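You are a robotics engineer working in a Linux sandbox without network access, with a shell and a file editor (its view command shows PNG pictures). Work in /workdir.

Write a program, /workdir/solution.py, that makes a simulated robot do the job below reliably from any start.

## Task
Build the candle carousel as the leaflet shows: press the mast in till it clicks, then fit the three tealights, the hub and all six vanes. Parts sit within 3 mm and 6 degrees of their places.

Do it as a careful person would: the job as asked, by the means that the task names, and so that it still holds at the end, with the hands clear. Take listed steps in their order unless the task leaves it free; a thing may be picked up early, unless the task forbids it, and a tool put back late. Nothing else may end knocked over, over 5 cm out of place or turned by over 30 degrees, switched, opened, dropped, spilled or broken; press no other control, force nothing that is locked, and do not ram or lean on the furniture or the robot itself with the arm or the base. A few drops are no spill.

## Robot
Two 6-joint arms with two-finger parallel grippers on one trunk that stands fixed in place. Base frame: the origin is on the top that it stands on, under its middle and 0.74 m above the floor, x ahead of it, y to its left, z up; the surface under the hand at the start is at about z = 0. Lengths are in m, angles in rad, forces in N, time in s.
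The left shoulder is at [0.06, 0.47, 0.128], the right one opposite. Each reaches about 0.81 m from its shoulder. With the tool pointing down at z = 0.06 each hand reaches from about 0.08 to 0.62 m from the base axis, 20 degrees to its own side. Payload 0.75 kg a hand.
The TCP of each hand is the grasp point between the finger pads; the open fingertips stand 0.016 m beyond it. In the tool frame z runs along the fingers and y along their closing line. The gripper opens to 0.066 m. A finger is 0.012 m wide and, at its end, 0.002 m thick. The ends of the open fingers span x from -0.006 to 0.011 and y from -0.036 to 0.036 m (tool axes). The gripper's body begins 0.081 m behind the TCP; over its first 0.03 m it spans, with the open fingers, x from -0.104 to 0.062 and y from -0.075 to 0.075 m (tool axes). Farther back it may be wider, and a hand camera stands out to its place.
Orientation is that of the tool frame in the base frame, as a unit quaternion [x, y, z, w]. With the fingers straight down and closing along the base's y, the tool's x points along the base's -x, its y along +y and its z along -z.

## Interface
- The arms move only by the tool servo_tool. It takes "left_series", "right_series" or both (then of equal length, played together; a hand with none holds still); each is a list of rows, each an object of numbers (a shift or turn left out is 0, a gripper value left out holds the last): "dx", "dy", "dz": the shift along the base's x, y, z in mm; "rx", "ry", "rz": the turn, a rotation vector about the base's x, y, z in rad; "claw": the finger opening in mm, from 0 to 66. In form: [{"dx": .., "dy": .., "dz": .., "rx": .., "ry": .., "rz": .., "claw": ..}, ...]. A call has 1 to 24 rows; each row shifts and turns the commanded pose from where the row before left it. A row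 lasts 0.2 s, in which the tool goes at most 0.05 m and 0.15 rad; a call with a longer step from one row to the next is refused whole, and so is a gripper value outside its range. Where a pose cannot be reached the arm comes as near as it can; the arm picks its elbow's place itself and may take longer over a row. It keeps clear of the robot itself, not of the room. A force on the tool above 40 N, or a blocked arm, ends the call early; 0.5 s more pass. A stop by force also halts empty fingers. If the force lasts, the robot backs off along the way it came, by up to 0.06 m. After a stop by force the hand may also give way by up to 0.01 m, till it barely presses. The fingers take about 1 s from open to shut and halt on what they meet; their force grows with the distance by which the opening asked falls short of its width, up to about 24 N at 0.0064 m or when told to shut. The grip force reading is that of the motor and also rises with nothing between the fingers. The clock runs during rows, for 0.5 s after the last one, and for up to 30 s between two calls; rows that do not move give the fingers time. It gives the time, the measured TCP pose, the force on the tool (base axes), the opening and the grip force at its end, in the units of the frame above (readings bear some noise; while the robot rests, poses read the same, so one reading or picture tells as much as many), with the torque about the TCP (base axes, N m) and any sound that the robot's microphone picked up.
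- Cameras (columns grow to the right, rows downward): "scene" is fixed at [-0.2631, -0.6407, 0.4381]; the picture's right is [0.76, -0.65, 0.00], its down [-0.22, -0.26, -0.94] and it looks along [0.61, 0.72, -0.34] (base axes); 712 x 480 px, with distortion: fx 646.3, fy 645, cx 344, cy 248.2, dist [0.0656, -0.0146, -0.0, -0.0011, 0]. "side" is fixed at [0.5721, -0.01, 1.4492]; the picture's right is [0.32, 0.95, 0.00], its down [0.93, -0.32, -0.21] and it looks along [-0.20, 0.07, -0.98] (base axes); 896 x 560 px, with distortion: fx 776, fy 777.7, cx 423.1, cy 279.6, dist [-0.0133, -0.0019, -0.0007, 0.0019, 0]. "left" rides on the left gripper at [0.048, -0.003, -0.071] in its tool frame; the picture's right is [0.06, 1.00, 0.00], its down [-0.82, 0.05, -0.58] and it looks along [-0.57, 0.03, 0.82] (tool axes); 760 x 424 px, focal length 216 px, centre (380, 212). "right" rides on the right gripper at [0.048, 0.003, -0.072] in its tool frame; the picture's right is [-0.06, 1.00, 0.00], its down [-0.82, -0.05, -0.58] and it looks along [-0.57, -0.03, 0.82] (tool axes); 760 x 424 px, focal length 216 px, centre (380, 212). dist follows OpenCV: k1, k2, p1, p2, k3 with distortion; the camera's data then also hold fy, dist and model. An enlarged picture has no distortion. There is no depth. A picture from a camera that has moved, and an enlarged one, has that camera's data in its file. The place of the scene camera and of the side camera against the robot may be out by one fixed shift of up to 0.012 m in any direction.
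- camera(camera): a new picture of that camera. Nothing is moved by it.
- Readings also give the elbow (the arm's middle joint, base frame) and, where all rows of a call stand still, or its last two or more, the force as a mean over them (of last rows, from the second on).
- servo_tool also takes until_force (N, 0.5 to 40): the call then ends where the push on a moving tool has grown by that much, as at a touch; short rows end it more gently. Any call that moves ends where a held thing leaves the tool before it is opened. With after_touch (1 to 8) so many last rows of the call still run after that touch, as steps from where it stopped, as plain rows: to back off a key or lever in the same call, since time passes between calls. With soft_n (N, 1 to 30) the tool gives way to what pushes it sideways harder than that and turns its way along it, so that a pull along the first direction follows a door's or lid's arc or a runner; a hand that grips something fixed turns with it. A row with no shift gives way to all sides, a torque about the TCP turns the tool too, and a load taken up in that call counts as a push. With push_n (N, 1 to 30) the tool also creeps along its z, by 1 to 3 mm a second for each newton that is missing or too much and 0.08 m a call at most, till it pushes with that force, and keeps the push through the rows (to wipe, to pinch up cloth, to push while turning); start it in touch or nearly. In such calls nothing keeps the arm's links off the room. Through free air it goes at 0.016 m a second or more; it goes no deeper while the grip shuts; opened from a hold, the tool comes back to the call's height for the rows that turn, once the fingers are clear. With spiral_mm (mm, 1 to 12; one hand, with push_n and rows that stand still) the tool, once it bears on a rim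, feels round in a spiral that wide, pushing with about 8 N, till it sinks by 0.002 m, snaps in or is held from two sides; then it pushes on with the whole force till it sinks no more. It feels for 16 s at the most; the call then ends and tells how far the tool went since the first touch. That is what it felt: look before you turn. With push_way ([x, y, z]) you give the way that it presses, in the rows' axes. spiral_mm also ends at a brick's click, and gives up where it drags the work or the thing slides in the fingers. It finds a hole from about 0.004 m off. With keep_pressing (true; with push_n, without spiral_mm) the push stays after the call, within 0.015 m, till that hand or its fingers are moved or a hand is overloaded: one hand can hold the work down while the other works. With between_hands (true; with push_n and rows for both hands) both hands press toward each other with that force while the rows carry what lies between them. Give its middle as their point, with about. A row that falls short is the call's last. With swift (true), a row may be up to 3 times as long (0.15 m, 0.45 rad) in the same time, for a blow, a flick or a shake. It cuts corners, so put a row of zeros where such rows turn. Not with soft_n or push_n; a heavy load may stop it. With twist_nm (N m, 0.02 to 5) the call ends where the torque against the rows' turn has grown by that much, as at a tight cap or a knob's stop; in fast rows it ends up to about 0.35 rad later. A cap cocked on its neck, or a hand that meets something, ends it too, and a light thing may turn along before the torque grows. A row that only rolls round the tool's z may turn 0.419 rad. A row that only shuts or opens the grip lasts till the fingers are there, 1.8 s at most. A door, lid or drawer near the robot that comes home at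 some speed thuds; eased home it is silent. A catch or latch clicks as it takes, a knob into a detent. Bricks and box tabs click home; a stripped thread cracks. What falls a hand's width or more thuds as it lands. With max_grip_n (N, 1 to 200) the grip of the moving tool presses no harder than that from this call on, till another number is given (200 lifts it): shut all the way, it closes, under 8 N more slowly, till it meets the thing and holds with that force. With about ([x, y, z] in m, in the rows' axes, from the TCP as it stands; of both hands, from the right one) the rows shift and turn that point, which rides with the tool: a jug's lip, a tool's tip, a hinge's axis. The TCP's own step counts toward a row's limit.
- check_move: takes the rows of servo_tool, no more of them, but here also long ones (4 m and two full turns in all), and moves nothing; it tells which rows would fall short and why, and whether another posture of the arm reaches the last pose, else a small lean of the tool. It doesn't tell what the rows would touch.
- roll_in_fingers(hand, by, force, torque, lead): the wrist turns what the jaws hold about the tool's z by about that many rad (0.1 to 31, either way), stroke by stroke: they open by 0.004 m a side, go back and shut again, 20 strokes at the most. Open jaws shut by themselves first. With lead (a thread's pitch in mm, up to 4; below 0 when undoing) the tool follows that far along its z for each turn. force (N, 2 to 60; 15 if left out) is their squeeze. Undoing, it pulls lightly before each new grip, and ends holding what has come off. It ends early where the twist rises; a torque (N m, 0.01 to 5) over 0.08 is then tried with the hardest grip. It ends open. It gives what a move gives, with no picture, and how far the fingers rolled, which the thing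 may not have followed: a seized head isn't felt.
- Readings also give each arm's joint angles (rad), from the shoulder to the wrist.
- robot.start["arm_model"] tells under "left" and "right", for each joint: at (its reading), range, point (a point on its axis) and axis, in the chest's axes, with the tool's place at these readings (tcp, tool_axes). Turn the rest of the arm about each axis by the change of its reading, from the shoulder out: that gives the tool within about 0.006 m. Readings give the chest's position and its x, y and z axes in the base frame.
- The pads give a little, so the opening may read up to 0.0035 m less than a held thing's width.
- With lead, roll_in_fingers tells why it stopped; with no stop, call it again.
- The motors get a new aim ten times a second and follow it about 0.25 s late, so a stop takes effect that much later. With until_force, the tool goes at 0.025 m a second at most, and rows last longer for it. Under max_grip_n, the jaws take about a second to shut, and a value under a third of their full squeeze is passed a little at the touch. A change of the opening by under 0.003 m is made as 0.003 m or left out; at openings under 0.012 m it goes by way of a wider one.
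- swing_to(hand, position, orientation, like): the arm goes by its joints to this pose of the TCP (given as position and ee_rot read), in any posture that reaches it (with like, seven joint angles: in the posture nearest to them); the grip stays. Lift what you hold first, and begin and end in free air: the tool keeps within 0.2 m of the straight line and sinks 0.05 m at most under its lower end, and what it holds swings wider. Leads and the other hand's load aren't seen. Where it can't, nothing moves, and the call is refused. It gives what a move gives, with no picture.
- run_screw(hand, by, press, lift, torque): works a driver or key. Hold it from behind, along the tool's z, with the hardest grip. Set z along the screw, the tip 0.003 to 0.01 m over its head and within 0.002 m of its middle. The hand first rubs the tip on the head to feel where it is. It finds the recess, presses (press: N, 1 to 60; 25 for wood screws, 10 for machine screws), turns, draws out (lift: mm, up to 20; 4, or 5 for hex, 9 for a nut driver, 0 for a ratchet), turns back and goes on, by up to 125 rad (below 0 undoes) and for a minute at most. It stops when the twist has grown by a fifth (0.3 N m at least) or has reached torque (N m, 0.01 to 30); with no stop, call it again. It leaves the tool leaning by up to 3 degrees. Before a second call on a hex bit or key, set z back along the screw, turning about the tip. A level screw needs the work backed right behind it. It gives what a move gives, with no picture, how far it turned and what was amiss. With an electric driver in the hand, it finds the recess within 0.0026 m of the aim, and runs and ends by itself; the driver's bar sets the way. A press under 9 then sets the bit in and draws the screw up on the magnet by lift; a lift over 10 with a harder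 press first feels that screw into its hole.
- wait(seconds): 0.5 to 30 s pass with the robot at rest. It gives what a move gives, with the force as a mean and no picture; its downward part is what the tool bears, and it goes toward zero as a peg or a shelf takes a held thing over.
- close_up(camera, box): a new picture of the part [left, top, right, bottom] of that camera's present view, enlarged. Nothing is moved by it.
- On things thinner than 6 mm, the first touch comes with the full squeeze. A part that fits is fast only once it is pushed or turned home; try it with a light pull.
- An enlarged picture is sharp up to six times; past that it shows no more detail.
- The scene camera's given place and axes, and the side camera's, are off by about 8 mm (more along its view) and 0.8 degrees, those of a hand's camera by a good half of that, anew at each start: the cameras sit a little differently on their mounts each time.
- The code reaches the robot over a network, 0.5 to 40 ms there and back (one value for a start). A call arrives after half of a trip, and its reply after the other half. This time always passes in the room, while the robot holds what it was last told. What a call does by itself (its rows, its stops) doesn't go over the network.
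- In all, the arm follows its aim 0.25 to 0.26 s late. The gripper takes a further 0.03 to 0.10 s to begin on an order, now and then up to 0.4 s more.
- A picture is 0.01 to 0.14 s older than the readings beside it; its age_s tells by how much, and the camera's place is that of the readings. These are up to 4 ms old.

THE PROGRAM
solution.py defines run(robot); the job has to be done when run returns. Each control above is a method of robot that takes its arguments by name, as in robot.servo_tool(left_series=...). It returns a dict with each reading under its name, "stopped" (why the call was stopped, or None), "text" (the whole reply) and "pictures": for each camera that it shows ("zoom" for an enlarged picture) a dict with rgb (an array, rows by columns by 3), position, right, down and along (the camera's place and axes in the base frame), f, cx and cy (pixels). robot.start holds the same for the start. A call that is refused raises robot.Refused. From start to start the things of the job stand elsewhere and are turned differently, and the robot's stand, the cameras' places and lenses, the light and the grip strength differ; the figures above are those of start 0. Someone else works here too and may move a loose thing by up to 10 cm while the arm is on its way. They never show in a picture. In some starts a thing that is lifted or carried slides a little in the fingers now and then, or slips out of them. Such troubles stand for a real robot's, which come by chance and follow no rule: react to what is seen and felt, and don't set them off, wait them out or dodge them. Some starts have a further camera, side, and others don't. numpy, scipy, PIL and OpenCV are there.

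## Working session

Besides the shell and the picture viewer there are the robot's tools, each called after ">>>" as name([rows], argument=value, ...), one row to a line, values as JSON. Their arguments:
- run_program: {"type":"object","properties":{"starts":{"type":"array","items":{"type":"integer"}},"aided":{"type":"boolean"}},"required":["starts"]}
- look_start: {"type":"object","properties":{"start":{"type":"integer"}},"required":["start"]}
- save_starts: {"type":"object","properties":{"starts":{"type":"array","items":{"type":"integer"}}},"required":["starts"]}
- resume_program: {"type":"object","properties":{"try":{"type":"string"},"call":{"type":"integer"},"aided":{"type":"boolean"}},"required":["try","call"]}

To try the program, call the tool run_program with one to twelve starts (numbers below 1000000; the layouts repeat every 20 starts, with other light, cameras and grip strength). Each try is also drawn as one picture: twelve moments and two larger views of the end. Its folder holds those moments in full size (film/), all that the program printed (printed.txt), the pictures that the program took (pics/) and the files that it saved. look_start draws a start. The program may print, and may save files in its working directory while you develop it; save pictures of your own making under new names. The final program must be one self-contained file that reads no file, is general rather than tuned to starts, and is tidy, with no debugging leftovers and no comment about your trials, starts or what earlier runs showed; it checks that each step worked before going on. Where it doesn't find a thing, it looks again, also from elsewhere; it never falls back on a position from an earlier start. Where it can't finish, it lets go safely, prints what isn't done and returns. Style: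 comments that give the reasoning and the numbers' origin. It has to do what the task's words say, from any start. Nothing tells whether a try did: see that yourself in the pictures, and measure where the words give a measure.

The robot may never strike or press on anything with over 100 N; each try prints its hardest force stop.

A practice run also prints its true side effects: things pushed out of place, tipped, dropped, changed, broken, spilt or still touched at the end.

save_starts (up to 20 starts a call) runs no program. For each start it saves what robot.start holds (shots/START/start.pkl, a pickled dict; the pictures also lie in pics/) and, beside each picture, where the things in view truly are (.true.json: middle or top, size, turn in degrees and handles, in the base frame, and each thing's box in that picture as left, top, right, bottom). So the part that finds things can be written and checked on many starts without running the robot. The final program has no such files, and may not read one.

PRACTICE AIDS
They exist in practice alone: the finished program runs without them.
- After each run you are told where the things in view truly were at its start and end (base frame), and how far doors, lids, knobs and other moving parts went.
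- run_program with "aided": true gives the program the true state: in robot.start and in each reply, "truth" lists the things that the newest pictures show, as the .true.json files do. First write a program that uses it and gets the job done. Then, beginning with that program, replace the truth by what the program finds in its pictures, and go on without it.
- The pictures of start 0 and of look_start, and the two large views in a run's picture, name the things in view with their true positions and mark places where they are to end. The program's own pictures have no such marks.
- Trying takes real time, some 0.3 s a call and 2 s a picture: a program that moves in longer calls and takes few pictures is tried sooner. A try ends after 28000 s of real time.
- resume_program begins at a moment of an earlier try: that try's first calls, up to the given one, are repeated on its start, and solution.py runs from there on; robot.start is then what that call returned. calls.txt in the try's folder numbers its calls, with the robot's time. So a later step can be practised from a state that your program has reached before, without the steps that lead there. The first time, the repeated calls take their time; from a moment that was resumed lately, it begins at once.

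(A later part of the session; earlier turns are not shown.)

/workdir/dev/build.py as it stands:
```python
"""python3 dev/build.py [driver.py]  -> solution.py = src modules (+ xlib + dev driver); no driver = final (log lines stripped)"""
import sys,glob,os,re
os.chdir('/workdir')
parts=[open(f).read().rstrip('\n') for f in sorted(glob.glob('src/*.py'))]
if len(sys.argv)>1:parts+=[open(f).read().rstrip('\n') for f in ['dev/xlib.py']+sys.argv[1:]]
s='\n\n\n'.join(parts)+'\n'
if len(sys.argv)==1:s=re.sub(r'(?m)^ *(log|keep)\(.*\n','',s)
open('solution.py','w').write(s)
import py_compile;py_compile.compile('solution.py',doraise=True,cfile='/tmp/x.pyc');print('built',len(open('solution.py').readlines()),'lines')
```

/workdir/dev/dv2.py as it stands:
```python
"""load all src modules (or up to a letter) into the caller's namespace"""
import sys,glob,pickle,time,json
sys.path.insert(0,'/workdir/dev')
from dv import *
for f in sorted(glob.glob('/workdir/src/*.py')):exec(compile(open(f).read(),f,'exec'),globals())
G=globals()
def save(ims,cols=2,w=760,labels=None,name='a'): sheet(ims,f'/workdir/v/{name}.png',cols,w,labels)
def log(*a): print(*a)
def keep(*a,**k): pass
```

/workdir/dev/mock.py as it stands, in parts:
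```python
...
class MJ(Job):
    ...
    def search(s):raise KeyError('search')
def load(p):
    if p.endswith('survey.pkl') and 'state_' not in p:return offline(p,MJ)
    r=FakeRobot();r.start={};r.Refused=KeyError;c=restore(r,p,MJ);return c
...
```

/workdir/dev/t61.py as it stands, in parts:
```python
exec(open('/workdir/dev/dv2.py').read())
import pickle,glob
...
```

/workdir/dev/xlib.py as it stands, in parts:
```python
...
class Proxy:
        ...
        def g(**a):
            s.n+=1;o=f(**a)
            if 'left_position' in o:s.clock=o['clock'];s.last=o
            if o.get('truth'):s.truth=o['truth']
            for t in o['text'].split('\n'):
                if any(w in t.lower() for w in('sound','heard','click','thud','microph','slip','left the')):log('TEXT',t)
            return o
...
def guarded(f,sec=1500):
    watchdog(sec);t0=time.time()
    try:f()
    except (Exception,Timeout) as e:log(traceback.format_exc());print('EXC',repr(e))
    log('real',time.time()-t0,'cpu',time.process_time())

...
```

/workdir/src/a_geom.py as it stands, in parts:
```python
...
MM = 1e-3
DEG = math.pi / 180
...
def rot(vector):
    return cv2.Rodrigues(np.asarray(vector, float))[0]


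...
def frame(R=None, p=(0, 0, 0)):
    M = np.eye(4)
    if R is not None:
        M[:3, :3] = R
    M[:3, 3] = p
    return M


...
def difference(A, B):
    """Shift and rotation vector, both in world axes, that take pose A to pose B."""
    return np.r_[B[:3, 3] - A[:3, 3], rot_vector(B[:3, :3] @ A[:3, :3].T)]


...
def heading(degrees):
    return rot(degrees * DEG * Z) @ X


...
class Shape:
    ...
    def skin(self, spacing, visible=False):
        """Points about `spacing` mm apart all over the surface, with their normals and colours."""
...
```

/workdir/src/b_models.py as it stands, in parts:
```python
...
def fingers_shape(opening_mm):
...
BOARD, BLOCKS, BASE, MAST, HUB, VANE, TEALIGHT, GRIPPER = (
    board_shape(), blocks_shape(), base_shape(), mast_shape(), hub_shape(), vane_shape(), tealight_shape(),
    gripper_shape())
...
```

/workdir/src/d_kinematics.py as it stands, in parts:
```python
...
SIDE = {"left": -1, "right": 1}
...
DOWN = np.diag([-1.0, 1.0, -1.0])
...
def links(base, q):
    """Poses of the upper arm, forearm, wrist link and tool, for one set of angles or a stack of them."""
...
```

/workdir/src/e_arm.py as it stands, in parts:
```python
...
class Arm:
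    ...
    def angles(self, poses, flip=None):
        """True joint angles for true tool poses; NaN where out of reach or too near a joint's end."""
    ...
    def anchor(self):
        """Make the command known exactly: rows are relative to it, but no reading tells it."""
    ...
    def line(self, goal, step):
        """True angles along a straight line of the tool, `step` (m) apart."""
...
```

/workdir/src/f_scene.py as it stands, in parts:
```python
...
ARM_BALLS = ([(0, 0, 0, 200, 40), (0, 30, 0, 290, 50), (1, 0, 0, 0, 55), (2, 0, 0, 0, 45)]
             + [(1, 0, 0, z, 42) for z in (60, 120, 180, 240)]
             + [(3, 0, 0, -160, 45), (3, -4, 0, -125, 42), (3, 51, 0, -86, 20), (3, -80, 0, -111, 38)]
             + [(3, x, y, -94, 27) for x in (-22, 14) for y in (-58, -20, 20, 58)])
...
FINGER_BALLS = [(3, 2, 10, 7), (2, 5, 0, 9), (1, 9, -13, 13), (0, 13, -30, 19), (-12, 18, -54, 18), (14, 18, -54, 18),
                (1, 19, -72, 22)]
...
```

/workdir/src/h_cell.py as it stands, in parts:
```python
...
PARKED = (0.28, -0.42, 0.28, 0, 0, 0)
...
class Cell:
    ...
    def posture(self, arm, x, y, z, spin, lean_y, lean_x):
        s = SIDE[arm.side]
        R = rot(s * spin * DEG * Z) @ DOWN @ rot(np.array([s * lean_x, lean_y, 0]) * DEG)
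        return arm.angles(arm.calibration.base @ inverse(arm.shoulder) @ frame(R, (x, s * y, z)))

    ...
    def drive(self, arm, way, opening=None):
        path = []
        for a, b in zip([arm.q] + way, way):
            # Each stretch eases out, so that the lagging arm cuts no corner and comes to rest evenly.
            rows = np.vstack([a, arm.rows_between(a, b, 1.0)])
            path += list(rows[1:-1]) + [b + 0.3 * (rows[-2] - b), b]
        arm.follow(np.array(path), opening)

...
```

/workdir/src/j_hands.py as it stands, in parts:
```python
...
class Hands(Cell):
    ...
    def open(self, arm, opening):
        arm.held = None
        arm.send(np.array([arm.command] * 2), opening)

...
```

```bash
cd /workdir; sed -n 240,312p runs/025_start51/log.txt | cut -c1-260; sed -n 268,290p runs/025_start51/calls.txt | cut -c1-200; ls runs/025_start51
```

```text
 272   457 refit hub share 0.86 103 [-0.55  0.09 -0.65  0.85 -0.89 -0.08]
 272   457    view 57 ERR [-0.8 -0.2 -0.7] yaw 0.3 tilt 1.2/2 true [-10.   0. 161.] 93
 272   457 refit vane share 0.93 180 [-0.22  0.31  0.99  0.03 -0.53 -0.01]
 272   457    view 58 ERR [-0.5 -0.5 -1. ] yaw 0.3 tilt 2.7/3 true [ -7. -61. 162.] -87
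 272   457 off seat vane [1.06 0.54] [-0.22  0.31  0.99  0.03 -0.53 -0.01]
 272   457 STATE vane3 call 272
 272   457 PLAN vane [-210.8  -273.29   10.64] r w5 lean28 c0.96 -> MEET(r w5 lean93 c0.93) l w9 lean29 c1.02 on hub yaw -27 spin 0
 274   462 refit vane share 0.96 224 [-0.18 -0.22 -0.04  0.78 -0.85  0.19]
 274   462    view 59 ERR [-0.1  0.3 -0.2] yaw 0.4 tilt 160.2/159 true [-211. -274.   11.] 144
 278   466 cut short clock: 466.1
left_position: [0.3614, -0.0249, 0.2153]
left_ee_rot: [0.694, -0.675, 0.189, 0.164]
left_contact_force: [1.8, -2.0, -2.0]
left_wrist_torque: [-0.02, -0.07, 0.02]
left_opening: 0.0248
left_finger_force: 0.0
left_joint angles: [0.937, 0.501, 0.0, 0.979, 0.272, 1.234, 2.499]
left_elbow: [0.1762, 0.312, 0.363]
right_position: [0.1945, -0.3358, 0.0394]
right_ee_rot: [0.251, 0.94, 0.194, -0.124]
right_contact_force: [0.6, -0.8, 2.8]
right_wrist_torque: [0.0, 0.11, 0.1]
right_opening: 0.0208
right_finger_force: 0.0
right_joint angles: [0.293, -0.335, 0.0, 2.695, 0.616, 0.89, 0.394]
right None
 279   467 TROUBLE Traceback (most recent call last):
  File "solution.py", line 1031, in go
    self.follow(self.spare_big_joints(self.line(goal, step), point), **options)
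    ~~~~~~~~~~~^^^^^^^^^^^^^^^^^^^^^^^^^^^^^^^^^^^^^^^^^^^^^^^^^^^^^^^^^^^^^^^^
  File "solution.py", line 994, in follow
    self.send(np.array(commands + [command] * rest), opening)
    ~~~~~~~~~^^^^^^^^^^^^^^^^^^^^^^^^^^^^^^^^^^^^^^^^^^^^^^^^
  File "solution.py", line 975, in send
    raise Trouble("a move was cut short: %s" % (reply["stopped"] or "out of reach"))
<run_path>.Trouble: a move was cut short: out of reach

 279   467 STATE vane3 call 279
 279   467 PLAN vane [-211.02 -273.58   10.46] r w5 lean28 c0.98 -> MEET(r w5 lean93 c0.93) l w9 lean29 c1.02 on hub yaw -27 spin 0
 281   470 refit vane share 0.95 228 [-0.05 -0.08 -0.05  0.37 -0.6   0.1 ]
 281   470    view 60 ERR [-0.1  0.2 -0.5] yaw 0.5 tilt 159.6/159 true [-211. -274.   11.] 144
 286   475 cut short clock: 474.7
left_position: [0.3614, -0.0247, 0.2177]
left_ee_rot: [0.693, -0.675, 0.19, 0.165]
left_contact_force: [1.5, -2.3, -0.2]
left_wrist_torque: [0.0, -0.02, 0.06]
left_opening: 0.0248
left_finger_force: 0.0
left_joint angles: [0.935, 0.497, 0.0, 0.977, 0.272, 1.234, 2.499]
left_elbow: [0.1758, 0.313, 0.363]
right_position: [0.1952, -0.3354, 0.0412]
right_ee_rot: [0.248, 0.941, 0.2, -0.117]
right_contact_force: [1.0, 0.2, 2.3]
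right_wrist_torque: [-0.04, 0.16, 0.13]
right_opening: 0.0208
right_finger_force: 0.1
right_joint angles: [0.293, -0.351, 0.0, 2.7, 0.621, 0.885, 0.382]
right_el None
 287   475 TROUBLE Traceback (most recent call last):
  File "solution.py", line 1031, in go
    self.follow(self.spare_big_joints(self.line(goal, step), point), **options)
    ~~~~~~~~~~~^^^^^^^^^^^^^^^^^^^^^^^^^^^^^^^^^^^^^^^^^^^^^^^^^^^^^^^^^^^^^^^^
  File "solution.py", line 994, in follow
    self.send(np.array(commands + [command] * rest), opening)
    ~~~~~~~~~^^^^^^^^^^^^^^^^^^^^^^^^^^^^^^^^^^^^^^^^^^^^^^^^
  File "solution.py", line 975, in send
    raise Trouble("a move was cut short: %s" % (reply["stopped"] or "out of reach"))
<run_path>.Trouble: a move was cut short: out of reach

 287   475 STATE vane3 call 287
 287   475 PLAN vane [-211.09 -273.69   10.23] r w5 lean28 c0.99 -> MEET(r w5 lean93 c0.93) l w9 lean29 c1.02 on hub yaw -27 spin 0
 289   479 refit vane share 0.96 226 [ 0.03  0.16 -0.15  0.26 -0.15  0.04]
 289   479    view 61 ERR [-0.1  0.4 -0.6] yaw 0.5 tilt 159.3/159 true [-211. -274.   11.] 144
268 455.2 s servo_tool
269 456.2 s servo_tool
270 457.3 s servo_tool
271 457.4 s close_up
272 457.6 s close_up
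273 462.0 s servo_tool
274 462.0 s close_up
275 463.3 s servo_tool
276 464.2 s servo_tool
277 465.2 s servo_tool
278 466.1 s servo_tool
279 466.9 s swing_to
280 469.8 s servo_tool
281 469.8 s close_up
282 471.1 s servo_tool
283 472.0 s servo_tool
284 473.0 s servo_tool
285 473.9 s servo_tool
286 474.7 s servo_tool
287 475.4 s swing_to
288 478.6 s servo_tool
289 478.6 s close_up
290 479.8 s servo_tool
calls.txt
film
film.png
log.txt
pics
printed.txt
solution.py
state_hub1.pkl
state_mast1.pkl
state_survey.pkl
state_tealight1.pkl
state_tealight2.pkl
state_tealight3.pkl
state_vane1.pkl
state_vane2.pkl
state_vane3.pkl
state_vane4.pkl
state_vane5.pkl
state_vane6.pkl
views
```

```bash
cd /workdir; cat > solution.py <<'E'
import numpy as np
def run(robot):
    s=robot.start
    print(s['text'][-700:])
    for rows in ([{'dz':-2}]*10,[{'dx':-2}]*10,[{'dy':-2}]*10,[{'dx':2}]*10,[{'dy':2}]*10):
        r=robot.check_move(right_series=rows)
        print(rows[0],r['text'][:700])
E

```

```text
(no output)
```

>>> resume_program(try="025_start51", call=278)

```text
start 51: the program ran to its end; ended at 466 s after 5 calls; force stops 0; side effects: none; picture: runs/027_start51/film.png
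truly, at the start (base frame, m): red heart tealight middle [0.22, 0.034, 0.021], turned -121.0 degrees; red heart tealight middle [0.207, -0.034, 0.019], turned 144.0 degrees; red heart tealight middle [0.268, 0.32, 0.021], turned 42.0 degrees; fan hub middle [0.467, 0.288, 0.026], turned 25.0 degrees; petal vane middle [0.162, -0.294, 0.011], turned 144.0 degrees; petal vane middle [0.387, -0.208, 0.019], turned -3.0 degrees; petal vane middle [0.498, -0.183, 0.019], turned -64.0 degrees; petal vane middle [0.208, -0.379, 0.014], turned 146.0 degrees; petal vane middle [0.404, -0.383, 0.018], turned -3.0 degrees; petal vane middle [0.483, -0.298, 0.019], turned 135.0 degrees; brass mast middle [0.443, 0.13, 0.088], turned -90.0 degrees; carousel base middle [0.363, -0.02, 0.019], turned -90.0 degrees; teal work board middle [0.373, -0.02, 0.014], turned -90.0 degrees; candle carousel leaflet middle [0.646, -0.008, 0.133], turned -89.0 degrees
truly, at the end (base frame, m): red heart tealight middle [0.389, -0.063, 0.035], turned 30.0 degrees; red heart tealight middle [0.313, -0.02, 0.035], turned -90.0 degrees; red heart tealight middle [0.388, 0.022, 0.035], turned 150.0 degrees; fan hub middle [0.363, -0.02, 0.161], turned 93.0 degrees; petal vane middle [0.162, -0.294, 0.011], turned 144.0 degrees; petal vane middle [0.308, 0.008, 0.16], turned 154.0 degrees; petal vane middle [0.359, 0.042, 0.161], turned 93.0 degrees; petal vane middle [0.208, -0.379, 0.014], turned 145.0 degrees; petal vane middle [0.404, -0.383, 0.018], turned -3.0 degrees; petal vane middle [0.366, -0.081, 0.162], turned -87.0 degrees; brass mast middle [0.363, -0.02, 0.09], turned -88.0 degrees; carousel base middle [0.363, -0.02, 0.019], turned -90.0 degrees; teal work board middle [0.373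, -0.02, 0.014], turned -90.0 degrees; candle carousel leaflet middle [0.646, -0.008, 0.133], turned -89.0 degrees
: [0.937, 0.501, 0.0, 0.979, 0.272, 1.234, 2.499]
left_elbow: [0.1761, 0.3121, 0.363]
right_position: [0.1946, -0.3359, 0.0395]
right_ee_rot: [0.251, 0.94, 0.194, -0.124]
right_contact_force: [0.5, -0.9, 3.5]
right_wrist_torque: [-0.01, 0.18, 0.12]
right_opening: 0.0208
right_finger_force: 0.1
right_joint angles: [0.293, -0.335, 0.0, 2.695, 0.616, 0.89, 0.394]
right_elbow: [0.02, -0.482, 0.431]
right hand out of reach, approached as far as the arm can: row 2 (row 2: the arm would meet the robot's body; short by 0.005 m and 0.0 rad)
right joints allow a turn about the tool's z of: [0.0, 0.0]
chest position: [-0.0001, 0.0, 0.1279]
chest axes: [[1.0, 0.0, 0.0], [0.0, 1.0, 0.0], [0.0, 0.0, 1.0]]
{'dz': -2} every row is in reach
{'dx': -2} every row is in reach
{'dy': -2} every row is in reach
{'dx': 2} every row is in reach
{'dy': 2} every row is in reach
```

```bash
cd /workdir; cat > dev/x_20.py <<'E'
def run(robot):
    guarded(lambda:test(Proxy(robot)),900)
def test(robot):
    c=Cell(robot);rng=np.random.default_rng(1);out=[]
    for a in c.arms:
        a.anchor();c.drive(a,[c.posture(a,*PARKED)])
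    t0=time.time()
    for k in range(1400):
        if time.time()-t0>420:break
        a=c.arms[k%2];s=SIDE[a.side]
        for _ in range(1000):
            p=np.array([rng.uniform(0.1,0.34),-s*rng.uniform(0.05,0.5),rng.uniform(0.015,0.12) if k%4<3 else rng.uniform(0.1,0.3)])
            R=rot(rng.uniform(0,75)*DEG*heading(rng.uniform(0,360)))@DOWN@rot(rng.uniform(-3.14,3.14)*Z)
            q=a.angles(frame(R,p),1)
            if not np.isnan(q).any() and (q[2]>2.2 or abs(q[0])>1.2):break
        path=np.linspace(a.command,q,25)
        poses=links(a.shoulder,path)[:,3]
        rows=[dict(zip(("dx","dy","dz","rx","ry","rz"),(difference(u,v)*[1e3,1e3,1e3,1,1,1]).tolist())) for u,v in zip(poses,poses[1:])]
        try:t=robot.r.check_move(**{a.side+'_series':rows})['text']
        except robot.Refused as e:t='REFUSED '+str(e)
        out.append((a.side,path,t))
    pickle.dump(out,open('cm.pkl','wb'));print(len(out),sum('every row' not in o[2] for o in out))
E
python3 dev/build.py dev/x_20.py
```

```text
built 2874 lines
```

>>> run_program(starts=[0])

```text
start 0: the program ran to its end; ended at 40 s after 1404 calls; force stops 0; side effects: none; picture: runs/028_start0/film.png
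truly, at the start (base frame, m): red heart tealight middle [0.29, 0.49, 0.017], turned 129.0 degrees; red heart tealight middle [0.232, 0.226, 0.021], turned 48.0 degrees; red heart tealight middle [0.199, 0.149, 0.017], turned -110.0 degrees; fan hub middle [0.359, 0.306, 0.026], turned -102.0 degrees; petal vane middle [0.206, -0.236, 0.01], turned 68.0 degrees; petal vane middle [0.348, -0.06, 0.029], turned 125.0 degrees; petal vane middle [0.451, -0.108, 0.019], turned -10.0 degrees; petal vane middle [0.21, -0.087, 0.015], turned 51.0 degrees; petal vane middle [0.341, -0.219, 0.02], turned 69.0 degrees; petal vane middle [0.521, -0.233, 0.015], turned 122.0 degrees; brass mast middle [0.443, 0.23, 0.088], turned -90.0 degrees; carousel base middle [0.363, 0.08, 0.019], turned -90.0 degrees; teal work board middle [0.373, 0.08, 0.014], turned -90.0 degrees; candle carousel leaflet middle [0.64, 0.08, 0.133], turned -90.0 degrees
truly, at the end (base frame, m): red heart tealight middle [0.29, 0.49, 0.017], turned 129.0 degrees; red heart tealight middle [0.232, 0.226, 0.021], turned 48.0 degrees; red heart tealight middle [0.199, 0.149, 0.017], turned -110.0 degrees; fan hub middle [0.359, 0.306, 0.026], turned -102.0 degrees; petal vane middle [0.206, -0.236, 0.01], turned 68.0 degrees; petal vane middle [0.348, -0.06, 0.029], turned 125.0 degrees; petal vane middle [0.451, -0.108, 0.019], turned -10.0 degrees; petal vane middle [0.21, -0.087, 0.015], turned 51.0 degrees; petal vane middle [0.341, -0.219, 0.02], turned 69.0 degrees; petal vane middle [0.521, -0.233, 0.015], turned 122.0 degrees; brass mast middle [0.443, 0.23, 0.088], turned -90.0 degrees; carousel base middle [0.363, 0.08, 0.019], turned -90.0 degrees
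1400 274
```

```bash
cd /workdir; cat > dev/t62.py <<'E'
exec(open('/workdir/dev/dv2.py').read())
import pickle,re,collections
np.set_printoptions(precision=2,suppress=True,linewidth=170)
D=pickle.load(open('runs/028_start0/cm.pkl','rb'))
C=collections.Counter(re.sub(r'[-\d.]+','#',d[2])[:200] for d in D)
for k,v in C.most_common(14):print(v,k)
for d in [d for d in D if 'every row' not in d[2]][:6]:print(d[0],d[1][-1],d[2])
E
timeout 100 python3 dev/t62.py
```

```text
1126 every row is in reach
24 left hand would fall short: row #, #, # (row #: the arm would meet the robot's body; short by # m and # rad; no clear posture reaches the last pose from here)
20 left hand would fall short: row #, #, #, # (row #: the arm would meet the robot's body; short by # m and # rad; no clear posture reaches the last pose from here)
20 left hand would fall short: row #, # (row #: the arm would meet the robot's body; short by # m and # rad; no clear posture reaches the last pose from here; it does with the tool turned by [#, #, #] ra
19 left hand would fall short: row # (row #: the arm would meet the robot's body; short by # m and # rad; no clear posture reaches the last pose from here; it does with the tool turned by [#, #, #] rad a
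17 left hand would fall short: row #, #, #, #, #, # (row #: the arm would meet the robot's body; short by # m and # rad; no clear posture reaches the last pose from here)
16 right hand would fall short: row # (row #: the arm would meet the robot's body; short by # m and # rad; no clear posture reaches the last pose from here; it does with the tool turned by [#, #, #] rad 
16 right hand would fall short: row #, #, #, #, # (row #: the arm would meet the robot's body; short by # m and # rad; no clear posture reaches the last pose from here)
15 left hand would fall short: row #, # (row #: the arm would meet the robot's body; short by # m and # rad; no clear posture reaches the last pose from here)
14 left hand would fall short: row #, #, #, #, # (row #: the arm would meet the robot's body; short by # m and # rad; no clear posture reaches the last pose from here)
12 right hand would fall short: row #, # (row #: the arm would meet the robot's body; short by # m and # rad; no clear posture reaches the last pose from here; it does with the tool turned by [#, #, #] r
11 right hand would fall short: row #, #, # (row #: the arm would meet the robot's body; short by # m and # rad; no clear posture reaches the last pose from here)
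11 right hand would fall short: row #, #, #, # (row #: the arm would meet the robot's body; short by # m and # rad; no clear posture reaches the last pose from here)
9 left hand would fall short: row #, #, #, #, #, #, #, # (row #: the arm would meet the robot's body; short by # m and # rad; no clear posture reaches the last pose from here)
left [-0.6  -0.06  2.45  0.07  1.34 -1.25] left hand would fall short: row 23, 24 (row 23: the arm would meet the robot's body; short by 0.011 m and 0.035 rad; no clear posture reaches the last pose from here)
right [-0.04 -0.02  2.51  0.28  1.65  1.73] right hand would fall short: row 22, 23, 24 (row 22: the arm would meet the robot's body; short by 0.005 m and 0.052 rad; no clear posture reaches the last pose from here)
left [ 0.64 -0.03  2.77 -0.93  1.22 -0.85] left hand would fall short: row 22, 23, 24 (row 22: the arm would meet the robot's body; short by 0.007 m and 0.105 rad; no clear posture reaches the last pose from here; it does with the tool turned by [-0.279, 0.209, -0.401] rad about the base axes)
right [ 1.29  0.32  2.43 -0.35  1.56  0.29] right hand would fall short: row 21, 22, 23, 24 (row 21: the arm would meet the robot's body; short by 0.009 m and 0.07 rad; no clear posture reaches the last pose from here)
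left [-0.59 -0.51  2.94 -1.34  0.67 -2.41] left hand would fall short: row 24 (row 24: the arm would meet the robot's body; short by 0.006 m and 0.07 rad; no clear posture reaches the last pose from here; it does with the tool turned by [0.262, -0.035, 0.035] rad about the base axes)
right [-0.71 -1.16  2.95  1.31  1.06  1.76] right hand would fall short: row 24 (row 24: the arm would meet the robot's body; short by 0.01 m and 0.14 rad; no clear posture reaches the last pose from here; it does with the tool turned by [-0.105, 0.035, -0.244] rad about the base axes)
```

```bash
cd /workdir; cat > dev/t63.py <<'E'
exec(open('/workdir/dev/dv2.py').read())
import pickle,re,collections
np.set_printoptions(precision=2,suppress=True,linewidth=170)
D=pickle.load(open('runs/028_start0/cm.pkl','rb'))
Q=[];L=[];S=[]
for side,path,t in D:
    if 'every row' in t:
        for k in (20,22,24):Q.append(path[k]);L.append(0);S.append(side)
    elif "robot's body" in t:
        r=int(re.search(r'row (\d+)',t).group(1))
        Q.append(path[r]);L.append(1);S.append(side);Q.append(path[r-1]);L.append(0);S.append(side)
    else:print(t[:200])
Q=np.array(Q);L=np.array(L);sg=np.array([SIDE[s] for s in S])
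P=links(np.eye(4),Q)
pickle.dump((Q,L,sg),open('dev/cm_lab.pkl','wb'))
import matplotlib;matplotlib.use('Agg');import matplotlib.pyplot as plt
f,ax=plt.subplots(2,3,figsize=(16,10))
def pl(a,x,y,t):
    a.scatter(x[L==0],y[L==0],s=3,c='g');a.scatter(x[L==1],y[L==1],s=8,c='r');a.set_title(t)
for i,z in enumerate((0,-0.1,-0.2)):
    p=(P[:,3]@[0,0,z,1])[:,:3]
    pl(ax[0,i],np.hypot(p[:,0],p[:,1]),p[:,2],'tool z %.2f r vs z'%z)
    pl(ax[1,i],p[:,0],p[:,1]*sg,'x y')
plt.tight_layout();plt.savefig('v/a.png',dpi=80)
E
timeout 100 python3 dev/t63.py
```

```text
Traceback (most recent call last):
  File "/workdir/dev/t63.py", line 16, in <module>
    import matplotlib;matplotlib.use('Agg');import matplotlib.pyplot as plt
    ^^^^^^^^^^^^^^^^^
ModuleNotFoundError: No module named 'matplotlib'
```

```bash
cd /workdir; python3 - <<'E'
s=open('dev/t63.py').read()
s=s[:s.index('import matplotlib')]+'''
def pl(x,y,t,rx,ry):
    im=np.full((500,500,3),255,np.uint8)
    for lab,col in((0,(0,170,0)),(1,(255,0,0))):
        for a,b in zip(x[L==lab],y[L==lab]):cv2.circle(im,(int((a-rx[0])/(rx[1]-rx[0])*500),int(500-(b-ry[0])/(ry[1]-ry[0])*500)),1+lab,col,-1)
    cv2.putText(im,t+str(rx)+str(ry),(5,15),0,.5,(0,0,0));return im
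A=[];B=[]
for z in (0,-0.1,-0.2):
    p=(P[:,3]@[0,0,z,1])[:,:3]
    A.append(pl(np.hypot(p[:,0],p[:,1]),p[:,2],'z%.1f r-z'%z,(0,.5),(-.2,.3)));B.append(pl(p[:,0],p[:,1]*sg,'xy',(-.05,.45),(-.1,.4)))
cv2.imwrite('v/a.png',np.vstack([np.hstack(A),np.hstack(B)])[...,::-1])
'''
open('dev/t63.py','w').write(s)
E
timeout 100 python3 dev/t63.py
```

```text
(no output)
```

View /workdir/v/a.png

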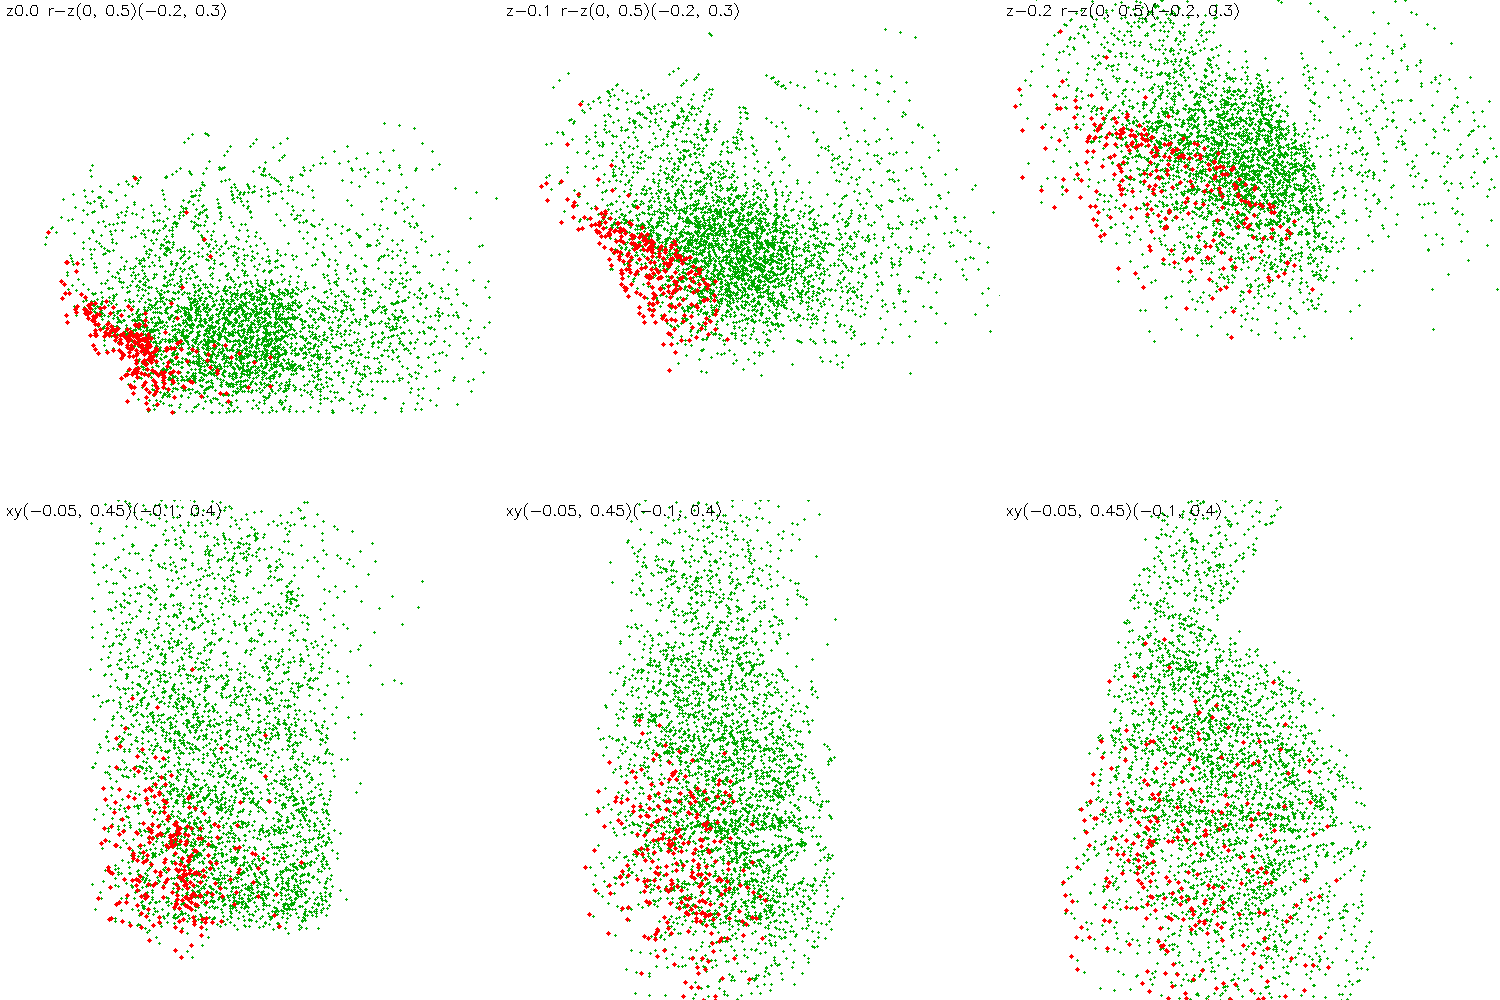

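```bash
cd /workdir; cat > dev/t64.py <<'E'
exec(open('/workdir/dev/dv2.py').read())
import pickle
from scipy.optimize import minimize
np.set_printoptions(precision=3,suppress=True,linewidth=170)
Q,L,sg=pickle.load(open('dev/cm_lab.pkl','rb'))
T=links(np.eye(4),Q)[:,3]
pts=np.vstack([GRIPPER.corners,fingers_shape(66).corners,GRIPPER.skin(14)[0]])
Pw=np.einsum('nij,kj->nki',T[:,:3,:3],pts)+T[:,None,:3,3]
print(Pw.shape)
def cyl(p):
    d=np.stack([np.hypot(Pw[...,0]-p[2],Pw[...,1])-p[0],Pw[...,2]-p[1]],-1)
    return (np.linalg.norm(np.maximum(d,0),axis=-1)+np.minimum(d.max(-1),0)).min(1)-p[3]
def bx(p):
    d=np.stack([Pw[...,0]-p[0],np.abs(Pw[...,1])-p[2],Pw[...,2]-p[1]],-1)
    return (np.linalg.norm(np.maximum(d,0),axis=-1)+np.minimum(d.max(-1),0)).min(1)-p[3]
for f,p0 in((cyl,[.11,-.04,0,0.01]),(bx,[.1,-.04,.1,.01])):
    loss=lambda p:np.logaddexp(0,np.where(L,1,-1)*f(p)/0.003).clip(0,5).mean()
    r=minimize(loss,p0,method='Nelder-Mead',options=dict(maxfev=160,initial_simplex=np.array(p0)+np.r_[np.zeros((1,4)),np.eye(4)*0.015]));g=f(r.x)
    print(f.__name__,r.x,r.fun,'bad: gap pct',np.percentile(g[L==1],[5,25,50,75,90,95,98,100]),'ok',np.percentile(g[L==0],[0,0.2,1,2,5]))
    k=np.argsort(-g*(L==1))[:8];print(np.c_[Q[k],g[k],sg[k]])
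E
timeout 300 python3 dev/t64.py
```

```text
(3926, 811, 3)
cyl [ 0.131 -0.027  0.    -0.017] 0.11198155976603666 bad: gap pct [-0.014 -0.006 -0.002  0.002  0.011  0.024  0.05   0.131] ok [-0.014 -0.009 -0.002  0.001  0.005]
[[-1.21  -1.055  2.397  0.772  1.894  0.241  0.131  1.   ]
 [-1.185 -1.018  2.677  1.072  1.588 -1.944  0.11   1.   ]
 [ 1.175 -0.883  2.435 -0.25   2.034  1.903  0.084  1.   ]
 [ 0.773 -0.7    2.491 -0.265  1.885  2.493  0.06   1.   ]
 [ 1.159 -0.916  2.765 -1.144  1.398 -2.138  0.06   1.   ]
 [-0.626 -0.582  2.492  0.324  1.897  1.091  0.054  1.   ]
 [ 0.279 -1.083  2.572 -0.021  1.656  1.083  0.046  1.   ]
 [-0.177 -0.32   2.443  0.209  1.994 -1.058  0.045  1.   ]]
bx [ 0.115 -0.033  0.087 -0.01 ] 0.12994293485512226 bad: gap pct [-0.014 -0.006 -0.002  0.004  0.012  0.025  0.049  0.13 ] ok [-0.017 -0.008 -0.004 -0.     0.005]
[[-1.21  -1.055  2.397  0.772  1.894  0.241  0.13   1.   ]
 [-1.185 -1.018  2.677  1.072  1.588 -1.944  0.109  1.   ]
 [ 1.175 -0.883  2.435 -0.25   2.034  1.903  0.083  1.   ]
 [ 0.773 -0.7    2.491 -0.265  1.885  2.493  0.059  1.   ]
 [ 1.159 -0.916  2.765 -1.144  1.398 -2.138  0.058  1.   ]
 [-0.626 -0.582  2.492  0.324  1.897  1.091  0.053  1.   ]
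 [ 0.279 -1.083  2.572 -0.021  1.656  1.083  0.045  1.   ]
 [-0.177 -0.32   2.443  0.209  1.994 -1.058  0.044  1.   ]]
```

```bash
cd /workdir; cat > dev/t65.py <<'E'
exec(open('/workdir/dev/dv2.py').read())
import pickle
from scipy.optimize import minimize
np.set_printoptions(precision=3,suppress=True,linewidth=170)
Q,L,sg=pickle.load(open('dev/cm_lab.pkl','rb'))
T=links(np.eye(4),Q)[:,3]
near=np.hypot(*(T@[0,0,-.05,1])[:,:2].T)<0.3
Q,L,T=Q[near],L[near],T[near];print(len(Q),L.sum())
def W(pts):return np.einsum('nij,kj->nki',T[:,:3,:3],pts)+T[:,None,:3,3]
groups=dict(tips=fingers_shape(66).corners[fingers_shape(66).corners[:,2]>0],heel=fingers_shape(66).corners[fingers_shape(66).corners[:,2]<-0.06],
 rail=GRIPPER.solids[0].corners,cam=GRIPPER.solids[3].corners,hous=GRIPPER.solids[5].corners,wrist=GRIPPER.solids[2].corners)
ims=[]
for n,p in groups.items():
    P=W(p);r=np.hypot(P[...,0],P[...,1]);
    im=np.full((500,500,3),255,np.uint8)
    for a,b in zip(r[L==0].ravel(),P[L==0][...,2].ravel()):cv2.circle(im,(int(a*2000),int(200-b*2000)),1,(0,170,0),-1)
    for k in range(0,500,100):cv2.line(im,(k,0),(k,500),(200,200,200));cv2.line(im,(0,k),(500,k),(200,200,200))
    cv2.putText(im,n,(5,15),0,.5,(0,0,0));ims.append(im)
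P=W(np.vstack(list(groups.values())))
xy=[]
for z0,z1 in((-.13,-.09),(-.09,-.05),(-.05,-.02)):
    im=np.full((500,500,3),255,np.uint8);p=P[L==0].reshape(-1,3);p=p[(p[:,2]>z0)&(p[:,2]<z1)]
    for a,b,_ in p:cv2.circle(im,(int(a*2000),int(500-abs(b)*2000)),1,(0,170,0),-1)
    for k in range(0,500,100):cv2.line(im,(k,0),(k,500),(200,200,200));cv2.line(im,(0,k),(500,k),(200,200,200))
    cv2.putText(im,'xy %s %s'%(z0,z1),(5,15),0,.5,(0,0,0));xy.append(im)
cv2.imwrite('v/a.png',np.vstack([np.hstack(ims[:3]),np.hstack(ims[3:]),np.hstack(xy)])[...,::-1])
E
timeout 300 python3 dev/t65.py
```

```text
3168 274
```

View /workdir/v/a.png

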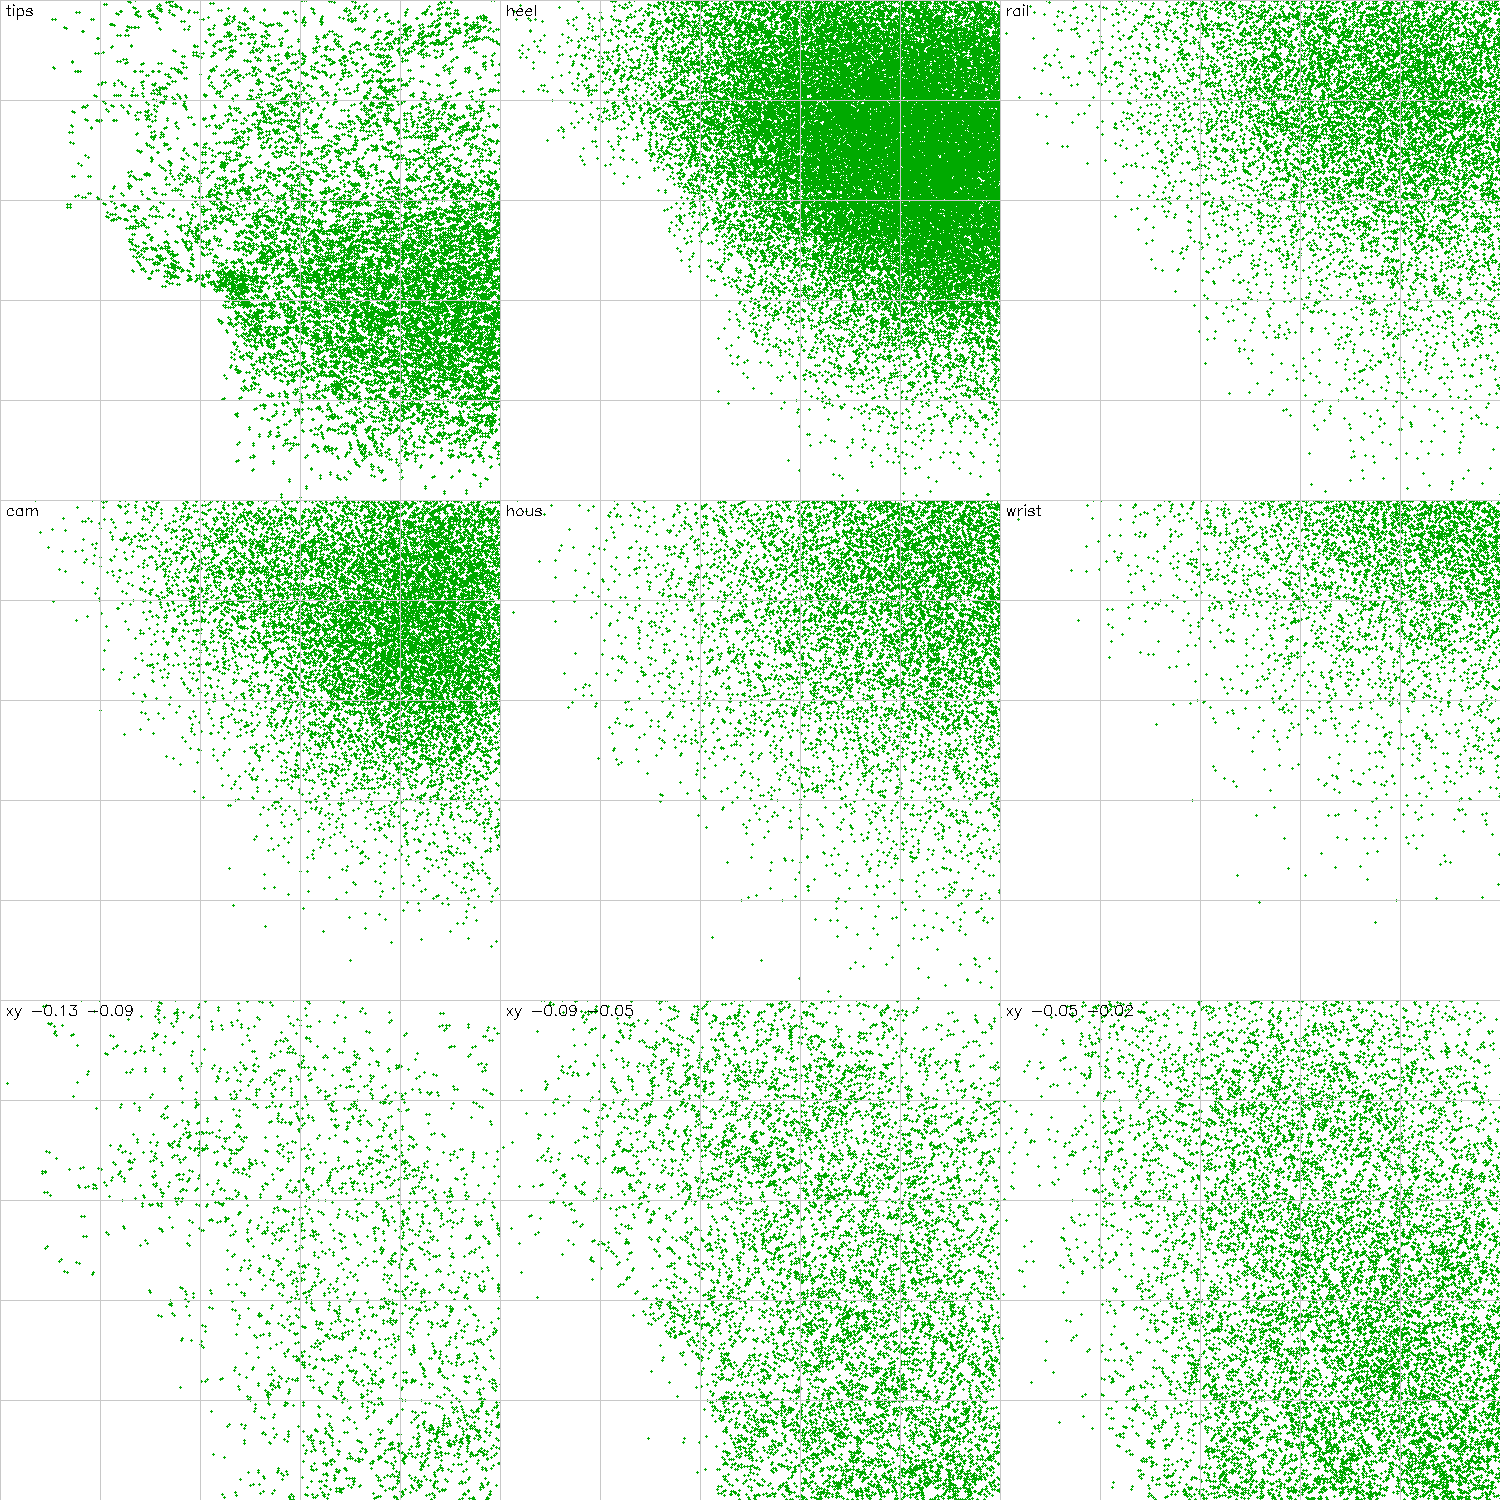

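```bash
cd /workdir; cat > dev/t66.py <<'E'
exec(open('/workdir/dev/dv2.py').read())
import pickle
np.set_printoptions(precision=3,suppress=True,linewidth=170)
Q,L,sg=pickle.load(open('dev/cm_lab.pkl','rb'))
Q=np.vstack([Q,[0.293,-0.335,2.695,0.616,0.89,0.394]]);L=np.r_[L,1]
P=links(np.eye(4),Q);T=P[:,3]
pts=np.vstack([GRIPPER.corners,fingers_shape(66).corners])
def W(T,pts):return np.einsum('nij,kj->nki',T[:,:3,:3],pts)+T[:,None,:3,3]
def post(Pw,r,top):return np.maximum(np.hypot(Pw[...,0],Pw[...,1])-r,Pw[...,2]+0.128-top)
U=np.linalg.inv(P[:,0])@T
def upper(Pu):return np.linalg.norm(Pu-np.clip(Pu[...,2:],0,0.3)*Z,axis=-1)
balls=np.array([b[1:] for b in ARM_BALLS if b[0]==3]+[(x,s*(y+33),z,r) for x,y,z,r in FINGER_BALLS for s in(1,-1)])*MM
for name,p,r in(('corners',pts,0),('balls',balls[:,:3],balls[:,3])):
    g1=(post(W(T,p),0.114,0.088)-r).min(1);g2=(upper(W(U,p))-r).min(1)
    print(name,'51:',g1[-1],g2[-1])
    for a in(0.005,0.01,0.015,0.02,0.025):
        print(a,[ '%.2f:%d/%d'%(b,((g1>a)&(g2>b)&(L==1)).sum(),(((g1<a)|(g2<b))&(L==0)).sum()) for b in(0.02,0.03,0.04,0.05,0.06,0.07)])
    k=np.flatnonzero((g1>0.015)&(L==1));print(np.c_[Q[k],g1[k],g2[k]])
E
timeout 300 python3 dev/t66.py
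```

```text
corners 51: -0.0008762530319018497 0.09360502142715939
0.005 ['0.02:46/204', '0.03:40/204', '0.04:31/214', '0.05:21/231', '0.06:12/256', '0.07:7/293']
0.01 ['0.02:23/299', '0.03:18/299', '0.04:10/305', '0.05:8/316', '0.06:3/336', '0.07:2/364']
0.015 ['0.02:18/384', '0.03:14/384', '0.04:8/388', '0.05:7/399', '0.06:2/413', '0.07:2/437']
0.02 ['0.02:15/475', '0.03:12/475', '0.04:8/479', '0.05:7/486', '0.06:2/495', '0.07:2/515']
0.025 ['0.02:11/586', '0.03:9/586', '0.04:6/590', '0.05:5/596', '0.06:2/603', '0.07:2/619']
[[-1.185 -1.018  2.677  1.072  1.588 -1.944  0.105  0.099]
 [-0.626 -0.582  2.492  0.324  1.897  1.091  0.05   0.055]
 [-0.694 -1.021  2.622  0.117  1.63   1.207  0.024  0.03 ]
 [-0.756 -1.127  2.625  0.419  1.919  2.711  0.038  0.035]
 [ 0.296 -0.945  2.584  0.057  1.636 -2.316  0.028  0.038]
 [-1.21  -1.055  2.397  0.772  1.894  0.241  0.127  0.12 ]
 [ 0.363 -1.097  2.663 -0.111  1.448 -1.729  0.015  0.032]
 [ 0.355 -1.111  2.667 -0.18   1.449 -1.545  0.016  0.034]
 [ 0.28  -1.333  2.688  0.212  1.504  1.002  0.019  0.029]
 [ 0.279 -1.083  2.572 -0.021  1.656  1.083  0.042  0.03 ]
 [ 1.106 -0.5    2.591 -0.453  1.676 -0.93   0.023  0.055]
 [-0.177 -0.32   2.443  0.209  1.994 -1.058  0.041  0.057]
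 [ 1.159 -0.916  2.765 -1.144  1.398 -2.138  0.056  0.053]
 [ 0.773 -0.7    2.491 -0.265  1.885  2.493  0.056  0.039]
 [ 0.901 -1.33   2.925 -0.877  0.998 -0.644  0.02   0.06 ]
 [-0.579 -1.291  2.627  0.092  1.593 -1.466  0.033  0.029]
 [ 1.175 -0.883  2.435 -0.25   2.034  1.903  0.08   0.047]
 [ 0.1   -1.013  2.643 -0.311  1.599 -0.772  0.022  0.038]]
balls 51: -0.004267451416309551 0.09289158636485831
0.005 ['0.02:26/298', '0.03:22/301', '0.04:15/313', '0.05:8/322', '0.06:2/354', '0.07:2/374']
0.01 ['0.02:19/374', '0.03:16/376', '0.04:9/386', '0.05:6/391', '0.06:2/418', '0.07:2/437']
0.015 ['0.02:14/474', '0.03:11/476', '0.04:7/485', '0.05:6/489', '0.06:2/506', '0.07:2/523']
0.02 ['0.02:12/582', '0.03:9/584', '0.04:6/590', '0.05:5/592', '0.06:2/608', '0.07:2/618']
0.025 ['0.02:11/692', '0.03:9/694', '0.04:6/698', '0.05:5/700', '0.06:2/712', '0.07:2/721']
[[-1.185 -1.018  2.677  1.072  1.588 -1.944  0.105  0.098]
 [-0.626 -0.582  2.492  0.324  1.897  1.091  0.049  0.052]
 [-0.694 -1.021  2.622  0.117  1.63   1.207  0.023  0.013]
 [-0.756 -1.127  2.625  0.419  1.919  2.711  0.036  0.033]
 [ 0.296 -0.945  2.584  0.057  1.636 -2.316  0.027  0.033]
 [-1.21  -1.055  2.397  0.772  1.894  0.241  0.125  0.118]
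 [ 0.355 -1.111  2.667 -0.18   1.449 -1.545  0.016  0.031]
 [ 0.28  -1.333  2.688  0.212  1.504  1.002  0.017  0.015]
 [ 0.279 -1.083  2.572 -0.021  1.656  1.083  0.041  0.028]
 [ 1.106 -0.5    2.591 -0.453  1.676 -0.93   0.02   0.051]
 [-0.177 -0.32   2.443  0.209  1.994 -1.058  0.038  0.058]
 [ 1.159 -0.916  2.765 -1.144  1.398 -2.138  0.061  0.051]
 [ 0.773 -0.7    2.491 -0.265  1.885  2.493  0.057  0.036]
 [-0.579 -1.291  2.627  0.092  1.593 -1.466  0.032  0.021]
 [ 1.175 -0.883  2.435 -0.25   2.034  1.903  0.08   0.046]
 [ 0.1   -1.013  2.643 -0.311  1.599 -0.772  0.021  0.024]]
```

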